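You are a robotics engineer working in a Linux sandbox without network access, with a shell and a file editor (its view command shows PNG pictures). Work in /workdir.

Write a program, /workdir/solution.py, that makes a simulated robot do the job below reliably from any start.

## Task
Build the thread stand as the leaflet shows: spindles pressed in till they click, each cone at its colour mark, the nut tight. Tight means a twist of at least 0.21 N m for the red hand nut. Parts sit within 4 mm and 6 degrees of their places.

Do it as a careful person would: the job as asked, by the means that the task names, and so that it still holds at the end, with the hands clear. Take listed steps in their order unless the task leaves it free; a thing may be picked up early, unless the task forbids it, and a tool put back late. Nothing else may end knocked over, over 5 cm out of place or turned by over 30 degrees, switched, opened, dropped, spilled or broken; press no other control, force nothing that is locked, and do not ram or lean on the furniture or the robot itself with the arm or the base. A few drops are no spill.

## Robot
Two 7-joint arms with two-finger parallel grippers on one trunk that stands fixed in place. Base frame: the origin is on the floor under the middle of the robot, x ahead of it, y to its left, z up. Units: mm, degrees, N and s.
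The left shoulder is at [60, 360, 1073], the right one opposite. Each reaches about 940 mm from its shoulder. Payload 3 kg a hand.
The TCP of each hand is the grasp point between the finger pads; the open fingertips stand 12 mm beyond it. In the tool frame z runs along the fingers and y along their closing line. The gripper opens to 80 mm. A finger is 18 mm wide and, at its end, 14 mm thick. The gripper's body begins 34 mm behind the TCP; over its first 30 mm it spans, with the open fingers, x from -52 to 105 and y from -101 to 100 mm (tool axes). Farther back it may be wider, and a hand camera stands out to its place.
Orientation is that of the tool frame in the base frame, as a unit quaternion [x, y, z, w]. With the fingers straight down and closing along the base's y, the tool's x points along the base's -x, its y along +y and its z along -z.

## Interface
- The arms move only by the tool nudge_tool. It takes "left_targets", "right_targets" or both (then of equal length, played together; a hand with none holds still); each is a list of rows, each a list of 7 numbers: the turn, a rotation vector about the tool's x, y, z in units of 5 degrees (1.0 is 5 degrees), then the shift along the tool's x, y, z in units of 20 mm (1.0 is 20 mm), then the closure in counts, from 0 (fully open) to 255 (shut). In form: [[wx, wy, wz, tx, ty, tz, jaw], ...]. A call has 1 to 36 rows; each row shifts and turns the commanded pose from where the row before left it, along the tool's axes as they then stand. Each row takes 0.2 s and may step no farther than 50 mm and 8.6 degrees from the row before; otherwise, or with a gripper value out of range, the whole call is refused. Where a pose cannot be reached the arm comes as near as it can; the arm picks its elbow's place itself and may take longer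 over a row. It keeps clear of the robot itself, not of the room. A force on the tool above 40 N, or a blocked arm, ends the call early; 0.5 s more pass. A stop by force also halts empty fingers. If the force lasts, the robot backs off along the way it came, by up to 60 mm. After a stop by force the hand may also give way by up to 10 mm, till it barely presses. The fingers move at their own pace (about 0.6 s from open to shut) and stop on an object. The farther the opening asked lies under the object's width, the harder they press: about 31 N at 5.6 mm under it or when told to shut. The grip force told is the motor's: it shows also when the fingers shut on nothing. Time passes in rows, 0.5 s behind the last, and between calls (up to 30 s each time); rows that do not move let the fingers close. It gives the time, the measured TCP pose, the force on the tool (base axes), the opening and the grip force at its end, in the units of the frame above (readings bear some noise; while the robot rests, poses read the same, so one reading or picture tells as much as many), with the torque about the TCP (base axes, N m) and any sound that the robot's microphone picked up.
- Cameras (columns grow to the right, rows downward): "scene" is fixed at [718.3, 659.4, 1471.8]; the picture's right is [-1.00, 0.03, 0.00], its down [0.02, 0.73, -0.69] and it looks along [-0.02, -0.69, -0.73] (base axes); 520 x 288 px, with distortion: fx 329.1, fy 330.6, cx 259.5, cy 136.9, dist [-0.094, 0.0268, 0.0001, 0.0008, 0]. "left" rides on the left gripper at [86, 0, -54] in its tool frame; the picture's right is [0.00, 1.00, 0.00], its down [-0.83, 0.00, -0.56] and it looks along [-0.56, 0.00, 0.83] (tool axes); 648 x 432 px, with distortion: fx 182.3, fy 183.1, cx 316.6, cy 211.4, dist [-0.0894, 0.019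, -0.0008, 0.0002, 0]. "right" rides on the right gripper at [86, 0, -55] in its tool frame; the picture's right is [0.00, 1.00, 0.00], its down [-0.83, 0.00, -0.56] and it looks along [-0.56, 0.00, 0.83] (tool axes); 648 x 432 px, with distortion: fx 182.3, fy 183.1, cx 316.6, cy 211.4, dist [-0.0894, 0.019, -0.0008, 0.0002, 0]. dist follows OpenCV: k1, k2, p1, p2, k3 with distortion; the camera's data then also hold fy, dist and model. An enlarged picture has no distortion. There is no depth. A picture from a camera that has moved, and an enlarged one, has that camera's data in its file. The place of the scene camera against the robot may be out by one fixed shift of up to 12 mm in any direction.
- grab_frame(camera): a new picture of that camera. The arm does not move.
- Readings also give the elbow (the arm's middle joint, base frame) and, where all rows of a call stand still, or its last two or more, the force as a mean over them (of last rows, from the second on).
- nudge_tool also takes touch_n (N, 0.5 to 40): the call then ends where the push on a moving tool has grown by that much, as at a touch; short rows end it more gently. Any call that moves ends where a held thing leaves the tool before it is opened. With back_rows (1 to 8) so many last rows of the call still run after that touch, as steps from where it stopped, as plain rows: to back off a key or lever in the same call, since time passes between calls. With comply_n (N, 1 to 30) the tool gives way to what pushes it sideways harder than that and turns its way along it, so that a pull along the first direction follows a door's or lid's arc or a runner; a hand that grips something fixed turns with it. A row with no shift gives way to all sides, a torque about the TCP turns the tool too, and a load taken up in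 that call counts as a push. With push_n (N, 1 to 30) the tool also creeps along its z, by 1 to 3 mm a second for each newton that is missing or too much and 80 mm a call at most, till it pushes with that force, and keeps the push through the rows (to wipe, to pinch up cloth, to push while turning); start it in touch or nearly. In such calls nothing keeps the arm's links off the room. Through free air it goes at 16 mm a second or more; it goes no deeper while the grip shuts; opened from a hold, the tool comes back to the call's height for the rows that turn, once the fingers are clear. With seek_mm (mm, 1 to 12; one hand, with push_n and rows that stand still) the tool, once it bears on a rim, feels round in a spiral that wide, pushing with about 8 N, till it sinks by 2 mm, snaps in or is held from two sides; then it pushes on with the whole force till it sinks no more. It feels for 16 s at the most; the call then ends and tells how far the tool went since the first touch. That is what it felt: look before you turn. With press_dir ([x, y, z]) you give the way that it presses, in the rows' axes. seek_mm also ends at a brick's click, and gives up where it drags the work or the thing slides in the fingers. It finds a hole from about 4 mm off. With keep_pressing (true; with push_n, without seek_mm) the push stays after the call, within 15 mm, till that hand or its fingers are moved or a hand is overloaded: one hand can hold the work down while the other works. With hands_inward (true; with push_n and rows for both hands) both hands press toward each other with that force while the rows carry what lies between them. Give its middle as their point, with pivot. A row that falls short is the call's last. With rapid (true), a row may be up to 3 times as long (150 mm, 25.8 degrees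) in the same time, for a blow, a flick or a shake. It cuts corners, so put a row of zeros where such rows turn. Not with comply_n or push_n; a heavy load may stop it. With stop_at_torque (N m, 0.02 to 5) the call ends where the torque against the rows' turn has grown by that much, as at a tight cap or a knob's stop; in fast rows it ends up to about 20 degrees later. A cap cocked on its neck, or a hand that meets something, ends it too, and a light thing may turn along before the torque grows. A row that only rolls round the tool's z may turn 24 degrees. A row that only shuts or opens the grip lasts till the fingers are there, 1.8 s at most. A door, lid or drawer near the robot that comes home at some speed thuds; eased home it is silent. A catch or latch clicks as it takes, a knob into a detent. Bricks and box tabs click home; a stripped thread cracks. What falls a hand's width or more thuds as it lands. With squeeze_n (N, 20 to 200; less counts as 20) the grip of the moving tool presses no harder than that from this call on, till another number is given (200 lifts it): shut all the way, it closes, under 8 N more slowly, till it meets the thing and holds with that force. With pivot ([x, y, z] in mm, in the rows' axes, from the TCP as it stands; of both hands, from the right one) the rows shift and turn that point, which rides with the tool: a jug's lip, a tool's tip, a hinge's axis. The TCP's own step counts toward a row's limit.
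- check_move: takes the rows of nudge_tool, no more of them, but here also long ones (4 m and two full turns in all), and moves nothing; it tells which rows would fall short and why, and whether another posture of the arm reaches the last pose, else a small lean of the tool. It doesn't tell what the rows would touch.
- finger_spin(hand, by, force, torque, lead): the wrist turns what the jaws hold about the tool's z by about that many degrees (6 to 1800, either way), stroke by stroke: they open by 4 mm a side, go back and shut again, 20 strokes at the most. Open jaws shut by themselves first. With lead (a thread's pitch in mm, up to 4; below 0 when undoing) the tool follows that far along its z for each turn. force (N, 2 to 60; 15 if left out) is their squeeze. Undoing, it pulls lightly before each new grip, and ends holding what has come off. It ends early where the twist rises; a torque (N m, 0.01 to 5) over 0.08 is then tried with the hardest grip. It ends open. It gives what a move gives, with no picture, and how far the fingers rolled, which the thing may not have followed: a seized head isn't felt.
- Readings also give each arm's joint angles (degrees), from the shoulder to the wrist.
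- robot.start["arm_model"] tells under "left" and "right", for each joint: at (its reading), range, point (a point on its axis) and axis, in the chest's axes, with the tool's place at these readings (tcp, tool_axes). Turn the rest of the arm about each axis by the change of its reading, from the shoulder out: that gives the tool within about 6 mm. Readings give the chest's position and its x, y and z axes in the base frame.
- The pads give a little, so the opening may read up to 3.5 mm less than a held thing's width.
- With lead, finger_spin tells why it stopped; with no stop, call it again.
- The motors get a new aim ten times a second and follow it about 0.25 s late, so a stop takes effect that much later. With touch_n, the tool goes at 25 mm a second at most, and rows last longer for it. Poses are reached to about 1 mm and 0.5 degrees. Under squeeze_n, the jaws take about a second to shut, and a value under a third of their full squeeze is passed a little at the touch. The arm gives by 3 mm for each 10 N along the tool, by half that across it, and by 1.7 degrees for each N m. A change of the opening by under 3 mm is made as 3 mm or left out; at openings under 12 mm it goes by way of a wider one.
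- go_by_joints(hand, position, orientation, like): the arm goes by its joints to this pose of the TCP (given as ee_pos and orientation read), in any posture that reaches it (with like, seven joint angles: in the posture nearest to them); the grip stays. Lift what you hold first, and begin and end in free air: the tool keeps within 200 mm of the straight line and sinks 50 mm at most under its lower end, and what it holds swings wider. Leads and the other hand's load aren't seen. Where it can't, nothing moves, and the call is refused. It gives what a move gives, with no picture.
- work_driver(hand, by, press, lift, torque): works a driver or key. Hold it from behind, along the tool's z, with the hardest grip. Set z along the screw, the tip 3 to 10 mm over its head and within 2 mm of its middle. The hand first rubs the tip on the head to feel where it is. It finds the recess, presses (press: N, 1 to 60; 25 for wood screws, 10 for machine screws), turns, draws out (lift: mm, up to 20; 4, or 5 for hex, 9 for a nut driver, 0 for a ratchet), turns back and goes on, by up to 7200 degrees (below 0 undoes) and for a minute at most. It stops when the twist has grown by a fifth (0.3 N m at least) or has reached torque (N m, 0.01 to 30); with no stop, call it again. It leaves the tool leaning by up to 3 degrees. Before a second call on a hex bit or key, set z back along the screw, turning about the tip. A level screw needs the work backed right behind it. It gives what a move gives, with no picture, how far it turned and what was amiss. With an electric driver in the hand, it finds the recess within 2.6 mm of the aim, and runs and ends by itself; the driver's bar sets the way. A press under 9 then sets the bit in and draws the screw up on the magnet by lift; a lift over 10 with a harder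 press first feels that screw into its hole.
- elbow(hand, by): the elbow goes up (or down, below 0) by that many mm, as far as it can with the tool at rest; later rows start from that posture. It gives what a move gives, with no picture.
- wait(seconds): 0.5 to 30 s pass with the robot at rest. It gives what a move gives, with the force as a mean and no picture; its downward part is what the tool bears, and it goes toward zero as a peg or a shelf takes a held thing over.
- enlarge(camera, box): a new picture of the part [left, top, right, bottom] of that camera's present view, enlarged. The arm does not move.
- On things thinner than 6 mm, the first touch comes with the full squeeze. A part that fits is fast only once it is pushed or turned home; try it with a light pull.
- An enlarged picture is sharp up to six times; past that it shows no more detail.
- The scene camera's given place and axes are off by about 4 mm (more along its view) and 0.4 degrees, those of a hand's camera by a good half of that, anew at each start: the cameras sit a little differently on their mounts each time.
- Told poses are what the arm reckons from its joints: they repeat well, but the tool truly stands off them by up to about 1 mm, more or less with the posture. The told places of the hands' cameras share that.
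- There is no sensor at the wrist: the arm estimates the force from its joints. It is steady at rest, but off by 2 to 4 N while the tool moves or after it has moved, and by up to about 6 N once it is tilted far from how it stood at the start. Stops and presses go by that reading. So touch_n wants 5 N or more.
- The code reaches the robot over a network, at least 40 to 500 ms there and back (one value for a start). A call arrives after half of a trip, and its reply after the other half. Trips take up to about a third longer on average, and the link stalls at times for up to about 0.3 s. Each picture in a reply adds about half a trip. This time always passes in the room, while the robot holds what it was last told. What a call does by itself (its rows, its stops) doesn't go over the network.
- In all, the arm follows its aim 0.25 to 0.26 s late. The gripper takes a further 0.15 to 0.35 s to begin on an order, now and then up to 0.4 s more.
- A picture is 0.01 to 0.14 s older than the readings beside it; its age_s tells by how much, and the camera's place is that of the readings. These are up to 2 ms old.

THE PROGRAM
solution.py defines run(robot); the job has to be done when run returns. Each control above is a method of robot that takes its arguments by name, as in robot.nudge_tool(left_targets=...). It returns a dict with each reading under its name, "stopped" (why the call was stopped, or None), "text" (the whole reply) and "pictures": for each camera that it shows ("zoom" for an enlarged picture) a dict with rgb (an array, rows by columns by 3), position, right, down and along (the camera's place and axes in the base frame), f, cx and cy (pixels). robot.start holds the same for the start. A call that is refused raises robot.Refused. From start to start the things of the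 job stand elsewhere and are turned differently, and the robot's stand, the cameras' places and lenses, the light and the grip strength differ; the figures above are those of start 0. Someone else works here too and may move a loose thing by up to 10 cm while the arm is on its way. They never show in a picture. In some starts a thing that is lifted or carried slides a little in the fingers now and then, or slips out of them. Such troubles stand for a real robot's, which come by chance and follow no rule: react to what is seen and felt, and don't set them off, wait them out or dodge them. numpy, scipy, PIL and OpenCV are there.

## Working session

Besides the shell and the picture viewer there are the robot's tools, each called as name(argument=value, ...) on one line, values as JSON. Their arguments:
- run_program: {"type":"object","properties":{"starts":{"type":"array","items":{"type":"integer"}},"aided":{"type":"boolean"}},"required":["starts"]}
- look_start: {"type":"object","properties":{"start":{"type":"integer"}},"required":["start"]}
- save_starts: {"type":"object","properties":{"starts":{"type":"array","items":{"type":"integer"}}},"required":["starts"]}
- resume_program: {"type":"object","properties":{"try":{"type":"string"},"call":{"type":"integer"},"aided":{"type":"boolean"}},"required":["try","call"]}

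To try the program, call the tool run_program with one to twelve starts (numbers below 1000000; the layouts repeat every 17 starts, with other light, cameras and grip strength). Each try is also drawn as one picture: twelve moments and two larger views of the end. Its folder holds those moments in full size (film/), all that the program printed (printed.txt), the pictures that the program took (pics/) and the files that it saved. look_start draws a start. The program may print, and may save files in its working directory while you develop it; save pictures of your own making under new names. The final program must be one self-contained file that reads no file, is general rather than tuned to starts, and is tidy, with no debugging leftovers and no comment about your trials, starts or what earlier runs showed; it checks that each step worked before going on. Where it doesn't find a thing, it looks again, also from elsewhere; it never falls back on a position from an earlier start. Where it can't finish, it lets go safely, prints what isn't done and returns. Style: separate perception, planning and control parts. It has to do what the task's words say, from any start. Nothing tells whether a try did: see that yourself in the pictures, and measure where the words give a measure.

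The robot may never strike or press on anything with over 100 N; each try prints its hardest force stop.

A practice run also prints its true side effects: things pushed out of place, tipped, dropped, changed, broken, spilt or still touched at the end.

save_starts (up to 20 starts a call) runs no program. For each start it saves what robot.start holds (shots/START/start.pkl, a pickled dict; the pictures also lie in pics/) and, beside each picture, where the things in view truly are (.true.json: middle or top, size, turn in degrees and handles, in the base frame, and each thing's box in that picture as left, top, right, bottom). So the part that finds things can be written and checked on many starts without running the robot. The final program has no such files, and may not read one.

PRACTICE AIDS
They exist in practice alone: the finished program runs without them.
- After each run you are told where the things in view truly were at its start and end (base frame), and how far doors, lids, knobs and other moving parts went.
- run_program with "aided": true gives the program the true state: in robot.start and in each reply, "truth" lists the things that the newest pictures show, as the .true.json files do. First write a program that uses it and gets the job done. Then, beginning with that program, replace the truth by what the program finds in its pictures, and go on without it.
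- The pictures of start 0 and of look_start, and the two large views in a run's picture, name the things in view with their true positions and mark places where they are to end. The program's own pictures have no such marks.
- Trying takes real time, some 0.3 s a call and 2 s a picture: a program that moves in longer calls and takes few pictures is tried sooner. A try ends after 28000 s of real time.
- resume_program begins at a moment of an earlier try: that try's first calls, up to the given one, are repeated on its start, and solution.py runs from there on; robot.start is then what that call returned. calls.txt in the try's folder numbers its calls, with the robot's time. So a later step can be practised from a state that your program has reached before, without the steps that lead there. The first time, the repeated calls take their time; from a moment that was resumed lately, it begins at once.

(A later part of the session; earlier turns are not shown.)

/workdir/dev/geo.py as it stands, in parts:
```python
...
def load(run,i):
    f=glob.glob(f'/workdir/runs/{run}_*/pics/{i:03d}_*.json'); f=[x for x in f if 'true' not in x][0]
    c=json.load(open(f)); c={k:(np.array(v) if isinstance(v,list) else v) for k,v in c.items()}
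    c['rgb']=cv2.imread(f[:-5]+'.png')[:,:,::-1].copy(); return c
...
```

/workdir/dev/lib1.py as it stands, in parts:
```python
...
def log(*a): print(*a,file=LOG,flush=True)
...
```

```bash
cd /workdir; mkdir -p src; cat > src/a_head.py <<'E'
"""Builds the thread stand: spindles, plates, holders, cones, mast, guide bar, hand nut."""
import itertools
from dataclasses import dataclass

import cv2
import numpy as np
from scipy.spatial.transform import Rotation

# ------------------------------------------------------------------ the kit (mm)
TABLE = 740.0
WORK_AREA = (510.0, 1010.0, -560.0, 520.0)
BASE_TOP, BOSS_TOP, SOCKET_TOP = 12.0, 30.0, 44.0
ROW_X, MARK_X = 8.0, -41.0
STATIONS = (124.0, 52.0, -52.0, -124.0)
COLOURS = ("red", "white", "blue", "yellow")
RACK_FLOOR = 5.0
HEIGHT = {"plate": 10.0, "holder": 34.0, "cone": 108.0, "nut": 14.0, "bar": 12.0,
          "spindle": 100.0, "mast": 213.0, "base": 12.0}
MAST_SHOULDER, MAST_TENON = 189.0, 200.0

# ------------------------------------------------------------------ the hand (tool frame, mm)
CAMERA_PLACE = np.array([85.5, 0.0, -54.3])
CAMERA_AXES = np.array([[0.0, 1.0, 0.0], [-0.8269, 0.0, -0.5624], [-0.5624, 0.0, 0.8269]])
UP = np.array([0.0, 0.0, 1.0])


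def heading(yaw):
    return np.array([np.cos(np.radians(yaw)), np.sin(np.radians(yaw)), 0.0])


def turned(points, yaw):
    return Rotation.from_euler("z", yaw, degrees=True).apply(points)


def wrap(angle, period=360.0):
    return (angle + period / 2) % period - period / 2


def apart(a, b):
    return float(np.hypot(a[0] - b[0], a[1] - b[1]))


E
cat > src/b_see.py <<'E'
# ================================================================== perception
def step_up(value, width=0.05):
    return 0.5 + 0.5 * np.tanh(value / (2 * width))


def near_hue(tones, a, b, spread_a, spread_b):
    return np.exp(-((tones[..., 1] - a) / spread_a) ** 2 - ((tones[..., 2] - b) / spread_b) ** 2)


# Tones are log brightness, log red/green and log green/blue, each less that of the table top.
SHADES = {
    "wood": lambda t: near_hue(t, 0.01, 0.02, 0.09, 0.16),
    "grey": lambda t: near_hue(t, -0.21, -0.34, 0.11, 0.14),
    "green": lambda t: near_hue(t, -0.41, -0.24, 0.11, 0.14),
    "red": lambda t: step_up(t[..., 1] - 0.28),
    "blue": lambda t: step_up(-0.62 - t[..., 2]),
    "yellow": lambda t: step_up(t[..., 2] - 0.28) * step_up(0.25 - t[..., 1]),
    "white": lambda t: near_hue(t, -0.19, -0.28, 0.12, 0.16) * step_up(t[..., 0] - 0.05),
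    "black": lambda t: SHADES["grey"](t) * step_up(-0.05 - t[..., 0]),
    "light": lambda t: near_hue(t, -0.19, -0.31, 0.12, 0.16) * step_up(t[..., 0] + 0.2),
    "bright": lambda t: np.clip(t[..., 0], -1.0, 0.6),
}


class View:
    """One picture, with the means to look up points of the room in it."""

    def __init__(self, picture, origin, axes, wood=0.0):
        self.origin, self.axes = np.asarray(origin, float), axes
        self.focal = np.array([picture["f"], picture.get("fy", picture["f"])])
        self.middle = np.array([picture["cx"], picture["cy"]])
        self.dist = picture.get("dist")
        logs = np.log(cv2.GaussianBlur(picture["rgb"].astype(np.float32), (0, 0), 0.6) + 4)
        tones = np.dstack([logs.mean(2), logs[..., 0] - logs[..., 1], logs[..., 1] - logs[..., 2]])
        self.tones = (tones - wood).astype(np.float32)

    def project(self, points):
        local = (np.asarray(points, float) - self.origin) @ self.axes.T
        x, y = (local[..., i] / np.maximum(local[..., 2], 1.0) for i in (0, 1))
        if self.dist is not None:
            k1, k2, p1, p2 = self.dist[:4]
            r2 = x * x + y * y
            k = 1 + k1 * r2 + k2 * r2 * r2
            x, y = (x * k + 2 * p1 * x * y + p2 * (r2 + 2 * x * x),
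                    y * k + 2 * p2 * x * y + p1 * (r2 + 2 * y * y))
        return np.stack([x, y], -1) * self.focal + self.middle

    def sample(self, points):
        pixels = np.clip(self.project(points), -9999, 9999).astype(np.float32)
        tones = cv2.remap(self.tones, pixels.reshape(-1, pixels.shape[-2], 2), None,
                          cv2.INTER_LINEAR, borderMode=cv2.BORDER_REPLICATE)
        return tones.reshape(*pixels.shape[:-1], 3)

    def shows(self, points, slope=1.25):
        """Whether the points are in the picture, above the hand's body and not too far aside."""
        local = (np.asarray(points, float) - self.origin) @ self.axes.T
        pixels, size = self.project(points), np.array(self.tones.shape[1::-1])
        inside = ((pixels > 2) & (pixels < size - 3)).all(-1)
        return inside & (local[..., 1] < 0.72 * local[..., 2]) & (
            np.hypot(local[..., 0], local[..., 1]) < slope * local[..., 2])

    def pixel_size(self, point):
        return float((point - self.origin) @ self.axes[2] / self.focal[0])


def level_grid(area, height, pitch):
    xs, ys = np.arange(area[0], area[1], pitch), np.arange(area[2], area[3], pitch)
    return np.stack(np.meshgrid(xs, ys, [height], indexing="ij"), -1)[:, :, 0]


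def table_tone(view):
    points = level_grid((540, 900, view.origin[1] - 250, view.origin[1] + 250), TABLE, 5.0)
    return np.median(view.sample(points)[view.shows(points)], axis=0)


def calibrate_camera(picture, opening):
    """The camera's true place in the tool frame and its roll, from the seams of the finger pads."""
    t, points, normals = np.linspace(-5.5, 5.5, 12), [], []
    for side in (1, -1):
        points += [(8.35, side * (opening / 2 + 9.9), s + 2.5) for s in t]
        points += [(s, side * (opening / 2 + 8.42), -5.7) for s in t]
        normals += [(0, side, 0)] * 2 * len(t)
    points, normals = np.array(points), np.array(normals)
    view, best = View(picture, np.zeros(3), CAMERA_AXES), np.zeros(4)
    for span, count, gap in ((9.0, 19, 1.0), (1.2, 7, 0.5), (0.4, 5, 0.3), (0.15, 5, 0.25)):
        shifts = np.linspace(-span, span, count)
        rolls = np.linspace(-span, span, 5) * 0.6 if span < 2 else [0.0]
        grid = best + np.array(list(itertools.product(shifts, shifts, shifts, rolls)))
        unroll = Rotation.from_rotvec(-np.radians(grid[:, 3:]) * CAMERA_AXES[2]).as_matrix()
        seen = np.einsum("gij,gnj->gni", unroll,
                         points - CAMERA_PLACE - (grid[:, :3] @ CAMERA_AXES)[:, None])
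        rise = (view.sample(seen + gap * normals) - view.sample(seen - gap * normals))[..., 0]
        scores = (np.minimum(rise, 0.8) if gap > 0.4 else rise).mean(1)
        best = grid[scores.argmax()]
    if scores.max() < 0.4:
        return None
    return CAMERA_PLACE + best[:3] @ CAMERA_AXES, best[3]


# An outline is an array of rows: point, normal, and the sign of the step in brightness
# along the normal (0 where any change of tone will do).
def circle(radius, z, sign=0, x=0.0, y=0.0, count=40):
    normals = heading_fan(count)
    return np.c_[normals * radius + (x, y, z), normals, np.full(count, sign)]


def heading_fan(count):
    angles = np.arange(count) * 2 * np.pi / count
    return np.c_[np.cos(angles), np.sin(angles), np.zeros(count)]


def rectangle(half_x, half_y, z, sign=0, x=0.0, y=0.0, count=8):
    rows = []
    for side, t in itertools.product((1, -1), np.linspace(-0.8, 0.8, count)):
        rows.append((x + side * half_x, y + t * half_y, z, side, 0, 0, sign))
        rows.append((x + t * half_x, y + side * half_y, z, 0, side, 0, sign))
    return np.array(rows)


def boss_outline(y):
    return np.vstack([circle(12.0, BOSS_TOP, 0, ROW_X, y), circle(5.3, BOSS_TOP - 1, 1, ROW_X, y)])


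SOCKET_OUTLINE = np.vstack([rectangle(13.5, 13.5, SOCKET_TOP, 0, ROW_X),
                            rectangle(8.5, 8.5, SOCKET_TOP, 1, ROW_X)])
MARK_OUTLINES = np.vstack([rectangle(6.5, 16.0, BASE_TOP, 0, MARK_X, y, 4) for y in STATIONS])
EYELETS = np.vstack([circle(7.0, 12.0, -1, 0.0, y, 16) for y in STATIONS])
OUTLINES = {
    "plate": np.vstack([circle(27.8, 10.0, 0, count=60), circle(6.3, 10.0, 0, count=20)]),
    "holder": np.vstack([circle(13.2, 34.0), circle(5.75, 34.0, 1)]),
    "cone": np.vstack([circle(10.0, 108.0), circle(8.0, 108.0, 1)]),
    "nut": np.vstack([circle(14.8, 14.0), circle(7.5, 14.0), circle(4.5, 14.0, 1)]),
    "spindle": np.vstack([circle(5.0, 99.2), circle(4.15, 100.0)]),
    "mast": np.vstack([rectangle(8.0, 8.0, MAST_SHOULDER), rectangle(5.5, 5.5, MAST_TENON),
                       circle(2.7, 213.0, count=16)]),
    "bar": np.vstack([rectangle(11.0, 140.0, 12.0, count=16), EYELETS]),
    "base": np.vstack([rectangle(55.0, 160.0, BASE_TOP, count=20), MARK_OUTLINES]),
}


def edge_strength(view, points, normals, signs, gap):
    change = view.sample(points + gap * normals) - view.sample(points - gap * normals)
    any_change = np.sqrt(change[..., 0] ** 2 + 4 * (change[..., 1:] ** 2).sum(-1))
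    strength = np.where(signs == 0, any_change, signs * change[..., 0])
    return strength / (np.abs(strength) + 0.15)


def fit_outline(view, outline, place, yaw=0.0, reach=4.0, turn=0.0, rise=0.0):
    """Slides an outline over a view: within reach sideways, turn in yaw and rise in height.

    Returns the place, the yaw and how well edges of the picture bear the outline out (0 to 1).
    """
    outline = outline[view.shows(turned(outline[:, :3], yaw) + place, 2.0)]
    if len(outline) < 12:
        return np.array(place, float), yaw, 0.0
    centre = turned(outline[:, :3].mean(0), yaw) + place
    pixel, sight = view.pixel_size(centre), centre - view.origin
    moves = np.array([[1, 0, 0], [0, 1, 0], sight / sight[2]])
    spans, offset = np.array([reach, reach, rise, turn], float), np.zeros(4)
    count = int(np.clip(reach / max(0.7, pixel), 3, 12))
    counts = np.array([count, count, 2, 3])
    while True:
        step = spans / counts
        grid = offset + np.array(list(itertools.product(
            *(np.linspace(-s, s, 2 * n + 1) if s else [0.0] for s, n in zip(spans, counts)))))
        spin = Rotation.from_euler("z", yaw + grid[:, 3:], degrees=True).as_matrix()
        points = outline[:, :3] @ spin.swapaxes(1, 2) + (place + grid[:, :3] @ moves)[:, None]
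        scores = edge_strength(view, points, outline[:, 3:6] @ spin.swapaxes(1, 2), outline[:, 6],
                               max(0.8 * step[0], 1.3 * pixel)).mean(1)
        offset = grid[scores.argmax()]
        if step[0] < 0.25 * pixel:
            return place + offset[:3] @ moves, yaw + offset[3], float(scores.max())
        spans, counts = step * (1.2, 1.2, 1.5, 1.5), np.array([3, 3, 3, 3])


# A pattern is a list of rings: height, inner radius, outer radius, shade, weight.
def cone_pattern(colour):
    return [(8, 20, 24, colour, 0.25), (40, 17, 20, colour, 0.25), (70, 15, 17, colour, 0.2),
            (98, 12, 15, colour, 0.3), (108, 0, 6, colour, -0.3), (2, 31, 35, colour, -0.2),
            (98, 21, 25, colour, -0.2)]


PATTERNS = {
    "plate": [(10, 9, 25, "black", 1.0), (10, 32, 37, "grey", -0.7), (10, 32, 37, "wood", 0.2)],
    "holder": [(34, 7.5, 11.5, "light", 0.6), (34, 7.5, 11.5, "bright", 0.35),
               (34, 0, 3.5, "bright", -0.35), (34, 16, 20, "light", -0.4),
               (34, 16, 20, "black", -0.1), (0, 0, 12, "wood", -0.4), (0, 22, 30, "green", -0.5)],
    "nut": [(14, 9, 13, "red", 1.0), (14, 0, 5, "red", -0.3), (8, 21, 27, "red", -1.5),
            (8, 21, 27, "grey", -0.5), (8, 21, 27, "green", -1.0)],
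    "spindle": [(100, 0, 3.2, "light", 1.1), (100, 8, 12, "grey", -1.5),
                (100, 8, 12, "green", -1.0)],
    "mast": [(MAST_SHOULDER, 5, 7.5, "light", 0.5), (213, 0, 3, "grey", 0.3),
             (MAST_TENON, 0, 5, "light", 0.4), (MAST_SHOULDER, 15, 19, "grey", -1.0)],
    **{colour: cone_pattern(colour) for colour in COLOURS},
}


def spot(view, pattern, foot, area, pitch=1.5, least=0.4, spacing=20.0):
    """Places in an area where a round thing standing at height foot fits the picture, best first."""
    margin = pitch * np.ceil(40 / pitch)
    area = np.array(area) + (-margin, margin, -margin, margin)
    total, planes = 0.0, {}
    for z, inner, outer, shade, weight in pattern:
        if z not in planes:
            planes[z] = view.sample(level_grid(area, foot + z, pitch))
        steps = np.arange(-int(outer / pitch), int(outer / pitch) + 1) * pitch
        radius = np.hypot(*np.meshgrid(steps, steps))
        ring = ((radius >= inner) & (radius <= outer)).astype(np.float32)
        total = total + weight * cv2.filter2D(SHADES[shade](planes[z]), -1, ring / ring.sum())
    grid = level_grid(area, foot, pitch)
    total[~(view.shows(grid) & view.shows(grid + max(planes) * UP))] = -1
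    edge = int(margin / pitch)
    total, grid = total[edge:-edge, edge:-edge], grid[edge:-edge, edge:-edge]
    found = []
    while total.max() > least and len(found) < 12:
        index = np.unravel_index(total.argmax(), total.shape)
        found.append((grid[index], float(total[index])))
        total[np.hypot(*(grid[..., i] - grid[index][i] for i in (0, 1))) < spacing] = -1
    return found


def spot_oblong(view, shade, half_x, half_y, z, area, pitch=3.0, yaws=range(-90, 90, 3)):
    """The place, yaw and score of the oblong of a shade that best fits the picture."""
    grid = level_grid(area, TABLE + z, pitch)
    cover = (SHADES[shade](view.sample(grid)) * view.shows(grid, 1.8)).astype(np.float32)
    steps = np.arange(-int((half_y + 30) / pitch), int((half_y + 30) / pitch) + 1) * pitch
    cells = np.stack(np.meshgrid(steps, steps, indexing="ij"), -1)
    best = (None, 0.0, -1.0)
    for yaw in yaws:
        outside = np.maximum(np.abs(cells @ heading(yaw)[:2]) - half_x,
                             np.abs(cells @ heading(yaw + 90)[:2]) - half_y)
        body, rim = outside < -1, (outside > 4) & (outside < 14)
        kernel = (body / body.sum() - rim / rim.sum()).astype(np.float32)
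        scores = cv2.filter2D(cover, -1, kernel, borderType=cv2.BORDER_CONSTANT)
        if scores.max() > best[2]:
            index = np.unravel_index(scores.argmax(), scores.shape)
            best = (grid[index] - z * UP, float(yaw), float(scores.max()))
    return best


E
cat > dev/t_survey.py <<'E'
import glob,pickle,time,sys
exec(open('src/a_head.py').read()+open('src/b_see.py').read())
np.set_printoptions(precision=1,suppress=True,linewidth=220)
from collections import defaultdict
NM={'plate':'plate','holder':'holder','spindle':'spindle','mast':'mast','red':'red t','white':'white','blue':'blue','yellow':'yellow','nut':'nut'}
ST=defaultdict(list)
for f in sorted(glob.glob('runs/00[78]*/data.pkl')):
    d=pickle.load(open(f,'rb')); mount={s:calibrate_camera(d[s+'_fing']['pic'],80.0) for s in ('left','right')}; wood={}
    for k,s in (('left_wide','left'),('mid_wide','left'),('right_wide','right'),('rack_wide','right')):
        e=d[k]; p=e['pic']; ax=np.array([p['right'],p['down'],p['along']]); Rt=ax.T@CAMERA_AXES
        ax=Rotation.from_rotvec(ax[2]*np.radians(mount[s][1])).apply(ax)
        org=np.array(e['pos'])+Rt@mount[s][0]
        if s not in wood: wood[s]=table_tone(View(p,org,ax))
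        v=View(p,org,ax,wood[s]); t0=time.time(); E=[]
        for kind,pat in PATTERNS.items():
            foot=TABLE+(5 if kind in('spindle','mast') else 0)
            tr=[np.array(t['centre']) for t in d['truth'] if NM[kind] in t['name']]
            if kind=='spindle':
                m=[np.array(t['centre']) for t in d['truth'] if 'mast' in t['name']][0]; yw=[t['yaw'] for t in d['truth'] if 'mast' in t['name']][0]; tr=[m+heading(yw)*45*i for i in (1,2,3,4)]
            fs=spot(v,pat,foot,WORK_AREA,least=0.25); hit=set()
            for pl,sc in fs:
                ds=[apart(pl,t) for t in tr]
                p2,_,q=fit_outline(v,OUTLINES.get(kind,OUTLINES['cone']),pl)
                if ds and min(ds)<8:
                    hit.add(np.argmin(ds)); ST[kind,'ok'].append((sc,q)); 
                    if kind in('plate','holder'): E.append((p2-tr[np.argmin(ds)])[:2])
                else: ST[kind,'false'].append((sc,q))
            for i,t in enumerate(tr):
                if i not in hit and apart(t,v.origin)<(v.origin[2]-t[2]*2+740)*0.9 and v.shows(t) : ST[kind,'miss'].append((0,0))
        for kind,a in (('base',('green',55,160,12)),('bar',('black',11,140,12))):
            pl,yw,sc=spot_oblong(v,*a,WORK_AREA); t=[t for t in d['truth'] if kind in t['name']][0]
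            p2,y2,q=fit_outline(v,OUTLINES[kind],pl,yw,5,3)
            ST[kind,'ok' if apart(p2,t['centre'])<6 else 'false'].append((sc,q))
        if k in('left_wide','right_wide'): print(f[5:16],k,np.median(E,0),np.std(E,0),round(time.time()-t0,1))
for k,v in sorted(ST.items()):
    v=np.array(v); print(k,len(v),'score',np.percentile(v[:,0],[0,10,50,90,100]).round(2).tolist(),'q',np.percentile(v[:,1],[0,10,50,90,100]).round(2).tolist())
E
python3 dev/t_survey.py
```

```text
007_start3/ left_wide [0.7 1.2] [0.3 0.5] 4.8
007_start3/ right_wide [1.2 0. ] [0.3 0.3] 4.5
008_start0/ left_wide [1. 4.] [0.1 1.4] 4.8
008_start0/ right_wide [-0.5  0.5] [0.2 0.4] 4.7
008_start10 left_wide [ 0.7 -2.2] [0.3 0.6] 4.6
008_start10 right_wide [ 0.7 -0.5] [0.2 0.5] 4.3
008_start12 left_wide [0.3 0. ] [0.4 0.2] 4.5
008_start12 right_wide [0.1 0.2] [0.4 0.6] 3.2
008_start14 left_wide [1.2 0.9] [0.3 0.3] 3.6
008_start14 right_wide [0.8 0.5] [0.2 0.4] 3.5
008_start16 left_wide [0.9 1.2] [0.3 1. ] 4.6
008_start16 right_wide [1.3 1. ] [0.3 0.2] 4.1
008_start4/ left_wide [3.3 0.4] [0.7 0.6] 4.8
008_start4/ right_wide [ 0.9 -0.9] [0.4 1. ] 3.4
008_start7/ left_wide [0.3 0.7] [0.5 0.3] 4.8
008_start7/ right_wide [1.6 0.8] [0.5 0.2] 4.7
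('bar', 'false') 7 score [0.44, 0.51, 0.62, 0.66, 0.67] q [0.38, 0.38, 0.43, 0.51, 0.51]
('bar', 'ok') 25 score [0.35, 0.4, 0.61, 0.67, 0.67] q [0.54, 0.62, 0.8, 0.82, 0.83]
('base', 'ok') 32 score [0.62, 0.73, 0.82, 0.84, 0.85] q [0.76, 0.77, 0.79, 0.8, 0.8]
('blue', 'false') 112 score [0.25, 0.26, 0.3, 0.37, 0.51] q [0.08, 0.19, 0.42, 0.54, 0.62]
('blue', 'ok') 8 score [0.65, 0.69, 0.72, 0.74, 0.75] q [0.74, 0.74, 0.77, 0.8, 0.83]
('holder', 'false') 211 score [0.25, 0.26, 0.3, 0.35, 0.48] q [0.12, 0.17, 0.24, 0.63, 0.8]
('holder', 'miss') 1 score [0.0, 0.0, 0.0, 0.0, 0.0] q [0.0, 0.0, 0.0, 0.0, 0.0]
('holder', 'ok') 113 score [0.31, 0.8, 0.88, 0.92, 0.95] q [0.22, 0.8, 0.83, 0.85, 0.87]
('mast', 'false') 374 score [0.25, 0.39, 0.54, 0.73, 0.99] q [0.21, 0.31, 0.45, 0.61, 0.72]
('mast', 'ok') 10 score [0.53, 0.58, 0.75, 0.86, 0.97] q [0.58, 0.6, 0.66, 0.67, 0.68]
('nut', 'false') 21 score [0.34, 0.5, 0.74, 0.89, 0.93] q [0.49, 0.77, 0.85, 0.87, 0.88]
('plate', 'false') 278 score [0.36, 0.38, 0.41, 0.46, 0.76] q [0.29, 0.37, 0.43, 0.53, 0.72]
('plate', 'miss') 2 score [0.0, 0.0, 0.0, 0.0, 0.0] q [0.0, 0.0, 0.0, 0.0, 0.0]
('plate', 'ok') 106 score [0.46, 1.07, 1.12, 1.15, 1.16] q [0.42, 0.76, 0.8, 0.83, 0.84]
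('red', 'false') 32 score [0.27, 0.28, 0.29, 0.36, 0.38] q [0.13, 0.19, 0.33, 0.44, 0.52]
('red', 'ok') 8 score [0.65, 0.66, 0.68, 0.69, 0.7] q [0.79, 0.82, 0.84, 0.85, 0.85]
('spindle', 'false') 320 score [0.42, 0.47, 0.55, 0.71, 0.84] q [0.33, 0.49, 0.61, 0.82, 0.89]
('spindle', 'ok') 64 score [0.88, 0.93, 1.01, 1.07, 1.08] q [0.76, 0.77, 0.81, 0.85, 0.86]
('white', 'false') 175 score [0.25, 0.26, 0.29, 0.39, 0.53] q [0.02, 0.1, 0.32, 0.56, 0.78]
('white', 'ok') 10 score [0.65, 0.66, 0.75, 0.76, 0.77] q [0.7, 0.73, 0.77, 0.79, 0.8]
('yellow', 'false') 56 score [0.26, 0.28, 0.34, 0.4, 0.69] q [0.07, 0.21, 0.35, 0.53, 0.6]
('yellow', 'ok') 15 score [0.65, 0.66, 0.71, 0.77, 0.77] q [0.78, 0.79, 0.83, 0.88, 0.88]
```

```bash
cd /workdir; cat > dev/lib2.py <<'E'
import pickle
np.set_printoptions(precision=1,suppress=True,linewidth=200)
Rot=Rotation
LOG=open('log.txt','w')
def log(*a): print(*a,file=LOG,flush=True)
def ori(yaw=0,lean=0):
    return Rot.from_euler('ZY',[yaw,-lean],degrees=True)*Rot.from_quat([1,0,0,0])
def path_rows(p0,R0,p,R,jaw,step=45,ang=8,n=None):
    p=np.array(p,float); rv=(R0.inv()*R).as_rotvec()
    n=n or int(max(1,np.ceil(np.linalg.norm(p-p0)/step),np.ceil(np.degrees(np.linalg.norm(rv))/ang)))
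    out=[];Rc=R0
    for i in range(n):
        d=Rc.inv().apply((p-p0)/n)
        out.append([float(v) for v in (*(np.degrees(rv)/n/5),*(d/20),jaw)]); Rc=Rc*Rot.from_rotvec(rv/n)
    return out
class Arm:
    def __init__(s,robot,side):
        s.r=robot; s.side=side; s.upd(robot.start); s.jaw=0; s.sync(); s.place=CAMERA_PLACE; s.roll=0; s.wood=0; s.n=0
    def sync(s): s.cp=s.p.copy(); s.cR=s.R
    def upd(s,o):
        s.o=o; s.p=np.array(o[s.side+'_ee_pos'],float); s.R=Rot.from_quat(o[s.side+'_orientation']); s.F=np.array(o[s.side+'_wrist_force']); s.T=np.array(o[s.side+'_torque']); s.gap=o[s.side+'_finger_gap']
    def extra(s):
        return [l for l in s.o['text'].split('\n') if not (l.startswith(('left','right','chest','time')) and ': ' in l and (l.split(': ')[1][:1] in '[-0123456789'))]
    def show(s,p,R):
        o=s.o; log(s.side[0],p,'err',s.p-p,round(np.degrees((s.R.inv()*R).magnitude()),2),'F',s.F,'T',o[s.side+'_torque'],'gap',s.gap,o[s.side+'_grasp_force'],o['stopped'] or '',s.extra() or '',o['time'])
    def go(s,p=None,R=None,step=45,gap=None,still=2,ang=8,**kw):
        if gap is not None: s.jaw=float(np.clip(255*(1-gap/80),0,255))
        R=s.cR if R is None else R; p=s.cp if p is None else np.array(p,float)
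        rows=path_rows(s.cp,s.cR,p,R,s.jaw,step,ang)+[[0,0,0,0,0,0,s.jaw]]*still
        if 'push_n' in kw: kw['press_dir']=[float(v) for v in s.cR.inv().apply([0,0,-1])]
        o=s.r.nudge_tool(**{s.side+'_targets':rows},**kw); s.upd(o); s.show(p,R)
        s.cp,s.cR=p,R
        if o['stopped'] or np.linalg.norm(s.p-p)>3 or 'push_n' in kw: s.sync()
        return o
    def by(s,d,**kw): return s.go(s.cp+d,**kw)
    def mk(s,p):
        ax=np.array([p['right'],p['down'],p['along']]); Rt=ax.T@CAMERA_AXES
        s.told=np.array(p['position'])-Rt@CAMERA_PLACE
        return View(p,s.p+Rt@s.place,Rot.from_rotvec(ax[2]*np.radians(s.roll)).apply(ax),s.wood)
    def wide(s): return s.mk(s.r.grab_frame(camera=s.side)['pictures'][s.side])
    def zoom(s,P,half=54):
        d=CAMERA_AXES@(s.R.inv().apply(P-s.p)-s.place); x,y=d[:2]/d[2]; r2=x*x+y*y; k=1-0.0894*r2+0.019*r2*r2
        u,v=316.6+182.3*x*k,211.4+183.1*y*k
        o=s.r.enlarge(camera=s.side,box=[float(t) for t in (max(0,u-half),max(0,v-half*2/3),min(648,u+half),min(432,v+half*2/3))])
        s.truth=o.get('truth')
        return s.mk(o['pictures']['zoom'])
    def setup(s):
        sg=1 if s.side=='left' else -1
        s.go([580,sg*260,1040],ori(sg*90,0),still=0); s.go([620,sg*230,1020],ori(0,30),still=3)
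        s.place,s.roll=calibrate_camera(s.r.enlarge(camera=s.side,box=[205,215,429,364])['pictures']['zoom'],80.0)
        v=s.wide(); s.wood=table_tone(v); v.tones-=s.wood; return v
    def fit(s,kind,place,yaw=0,outline=None,at=None,half=54,**kw):
        o=OUTLINES[kind] if outline is None else outline
        v=s.zoom(turned(o[:,:3].mean(0),yaw)+place,half); p,y,q=fit_outline(v,o,np.array(place,float),yaw,**kw)
        log('  fit',kind,p,round(y,1),round(q,2),'told-read',s.told-s.p,'cmd-read',s.cp-s.p); return p,y
def tr(robot,name):
    return [t for t in robot.start['truth'] if name in t['name']]
def show_truth(A,*names):
    A.zoom(A.p); log('  truth',[(t['name'][-8:],t['centre'],t['yaw'],t['tilt']) for t in A.truth if any(n in t['name'] for n in names)])
E
cat src/a_head.py src/b_see.py dev/lib2.py > solution.py; cat >> solution.py <<'E'
def run(robot):
    L=Arm(robot,'left'); R=Arm(robot,'right'); vl=L.setup(); vr=R.setup()
    L.go([560,330,1020])
    b,by,_=spot_oblong(vr,'green',55,160,12,WORK_AREA); b,by,_=fit_outline(vr,OUTLINES['base'],b,by,5,3); log('base',b,by)
    sp=sorted([p for p,s in spot(vr,PATTERNS['spindle'],745,WORK_AREA,least=0.85)],key=lambda p:-p[1]); log(sp)
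    O=ori(15,40); s=sp[0]
    R.go(s+[-30,0,150],O,gap=30); R.go(s+[-35,0,115],still=3)
    s,_=R.fit('spindle',s)
    for d in ([0,10,0],[10,0,0],[0,0,10],[0,-10,0]):
        R.by(d,still=0); R.by(-np.array(d),still=3); R.fit('spindle',s)
    R.go(s+[0,0,115]); R.go(s+[0,0,88],step=5,touch_n=8); R.go(gap=0,still=0); R.go()
    R.zoom(s+[0,0,80])
    R.by([0,0,50],step=8); R.zoom(R.p); R.by([-80,0,10],step=20)
    t=b+turned([8,-124,0],by); O=ori(by+15,40)
    R.go(t+[0,0,150]-30*heading(by+15),O,step=25); R.go(t+[0,0,128]-30*heading(by+15),still=3)
    b2,_=R.fit('boss',b,by,boss_outline(-124)); t=b2+turned([8,-124,0],by)
    R.go(t+[0,0,124],still=3); R.zoom(R.p-[0,0,60])
    R.go(t+[0,0,95],step=2,touch_n=5); R.go()
    for i in range(4): R.by([0,0,-2.5],step=1)
    show_truth(R,'spindle','base')
    R.go(gap=30,still=0); R.by([-20,0,40],step=10)
    R.fit('spindle',t+[0,0,6],rise=6)
    pl=[p for p,s in spot(vr,PATTERNS['plate'],740,WORK_AREA,least=0.9)]; p=max(pl,key=lambda p:p[0]); O=ori(15,30)
    R.go(p+[-30,0,160],O,gap=70); R.go(p+[-20,0,70],still=3); p,_=R.fit('plate',p,half=70)
    R.go(p+[0,0,30]); R.go(p+[0,0,10],step=2,touch_n=5); R.go(R.p+[0,0,2]); R.go(gap=0,still=0); R.by([0,0,30],step=10); hz=R.cp[2]-30-740
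    q,_=R.fit('plate',R.p-[0,0,hz],half=80,rise=2); off=R.R.inv().apply(q-R.p); log('off',off)
    R.by([0,0,110],step=25); R.go(t+[0,0,135]-50*heading(15),step=25,still=3)
    s,_=R.fit('spindle',t+[0,0,6]); s[2]=740
    R.go(s+[0,0,112]-O.apply(off),still=3); R.zoom(R.p,80)
    R.go(s+[0,0,75]-O.apply(off),step=2,touch_n=5); R.go(); R.go(gap=64,still=0); R.by([0,0,50]-20*heading(15),step=10); show_truth(R,'plate','base','spindle')
    hs=[p for p,s in spot(vr,PATTERNS['holder'],740,WORK_AREA,least=0.7)]; p=min(hs,key=lambda p:p[1])
    R.go(p+[-20,0,150],gap=44); R.go(p+[-20,0,70],still=3); p,_=R.fit('holder',p)
    R.go(p+[0,0,55]); R.go(p+[0,0,26],step=3,touch_n=5); R.go(gap=0,still=0); R.by([0,0,30],step=10)
    q,_=R.fit('holder',R.p-[0,0,26],rise=2); off=R.R.inv().apply(q-R.p); log('off',off)
    R.by([0,0,110],step=25); R.go(t+[0,0,145]-40*heading(15),step=25,still=3)
    s,_=R.fit('spindle',t+[0,0,6]); s[2]=740
    R.go(s+[0,0,112]-O.apply(off),still=3); R.zoom(R.p,80)
    R.go(s+[0,0,55]-O.apply(off),step=2,touch_n=5); R.go(); R.go(gap=40,still=0); R.by([0,0,70]-20*heading(15),step=10); show_truth(R,'holder','base')
    c=spot(vl,PATTERNS['yellow'],740,WORK_AREA)[0][0]; O=ori(40,40)
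    R.go([700,0,980],O,gap=60); R.go(c+[0,0,150]-25*heading(40),still=3); c,_=R.fit('cone',c,reach=6)
    R.go(c+[0,0,125]); R.go(c+[0,0,88],step=3,touch_n=5); R.go(gap=0,still=0); R.by([0,0,30],step=10)
    q,_=R.fit('cone',R.p-[0,0,88],rise=3); off=R.R.inv().apply(q-R.p); log('off',off)
    R.by([0,0,100],step=25); O=ori(15,40); R.go(s+[0,0,112]-O.apply(off),O,step=25,still=3); R.zoom(R.p,80)
    R.go(s+[0,0,35]-O.apply(off),step=3,touch_n=5); R.go(); R.go(gap=55,still=0); R.by([0,0,50]-20*heading(15),step=10); show_truth(R,'yellow','base')
    # how hard is the base to shift
    R.go(b+[-20,-88,230],ori(20,30),gap=0); R.go(b+[-75,0,120]); R.go(b+[-70,0,20],step=10)
    for i in range(5): R.by([3,0,0],step=1)
    R.by([-10,0,80]); show_truth(R,'base')
E
```

```text
(no output)
```

run_program(starts=[0], aided=true)

```text
start 0: the program ran to its end; ended at 156 s after 110 calls; force stops 1, the hardest at 40 N; side effects: none; picture: runs/009_start0/film.png
truly, at the start (base frame, mm): stand base middle [803.0, 13.0, 762.0], turned -90.0 degrees; black cone plate middle [626.0, -218.0, 745.0], turned -85.0 degrees; cone holder middle [660.0, 133.0, 757.0], turned -86.0 degrees; red thread cone middle [603.0, 299.0, 794.0], turned -64.0 degrees; black cone plate middle [636.0, -297.0, 745.0], turned -88.0 degrees; cone holder middle [709.0, 57.0, 757.0], turned -94.0 degrees; white thread cone middle [817.0, 243.0, 794.0], turned -86.0 degrees; black cone plate middle [732.0, -222.0, 745.0], turned -82.0 degrees; cone holder middle [663.0, -51.0, 757.0], turned -113.0 degrees; blue thread cone middle [832.0, 333.0, 794.0], turned -119.0 degrees; black cone plate middle [720.0, -304.0, 745.0], turned -96.0 degrees; cone holder middle [681.0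, -120.0, 757.0], turned -111.0 degrees; yellow thread cone middle [684.0, 206.0, 794.0], turned -89.0 degrees; square mast middle [839.0, -237.0, 851.0], turned -98.0 degrees; thread guide bar middle [599.0, -5.0, 746.0], turned -97.0 degrees; spindle middle [833.0, -281.0, 795.0], turned -98.0 degrees
truly, at the end (base frame, mm): stand base middle [804.0, 13.0, 762.0], turned -89.0 degrees; black cone plate middle [626.0, -218.0, 745.0], turned -85.0 degrees; cone holder middle [660.0, 133.0, 757.0], turned -86.0 degrees; red thread cone middle [603.0, 299.0, 794.0], turned -64.0 degrees; black cone plate middle [636.0, -297.0, 745.0], turned -88.0 degrees; cone holder middle [709.0, 57.0, 757.0], turned -94.0 degrees; white thread cone middle [817.0, 243.0, 794.0], turned -86.0 degrees; black cone plate middle [700.0, -194.0, 745.0], turned -83.0 degrees; cone holder middle [663.0, -51.0, 757.0], turned -113.0 degrees; blue thread cone middle [832.0, 333.0, 794.0], turned -119.0 degrees; black cone plate middle [720.0, -304.0, 745.0], turned -96.0 degrees; cone holder middle [706.0, -198.0, 764.0], turned 20.0 degrees; yellow thread cone middle [791.0, -72.0, 810.0], turned -110.0 degrees; square mast middle [839.0, -237.0, 851.0], turned -98.0 degrees; thread guide bar middle [599.0, -5.0, 746.0], turned -97.0 degrees; spindle middle [814.0, -114.0, 813.0], turned -99.0 degrees
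```

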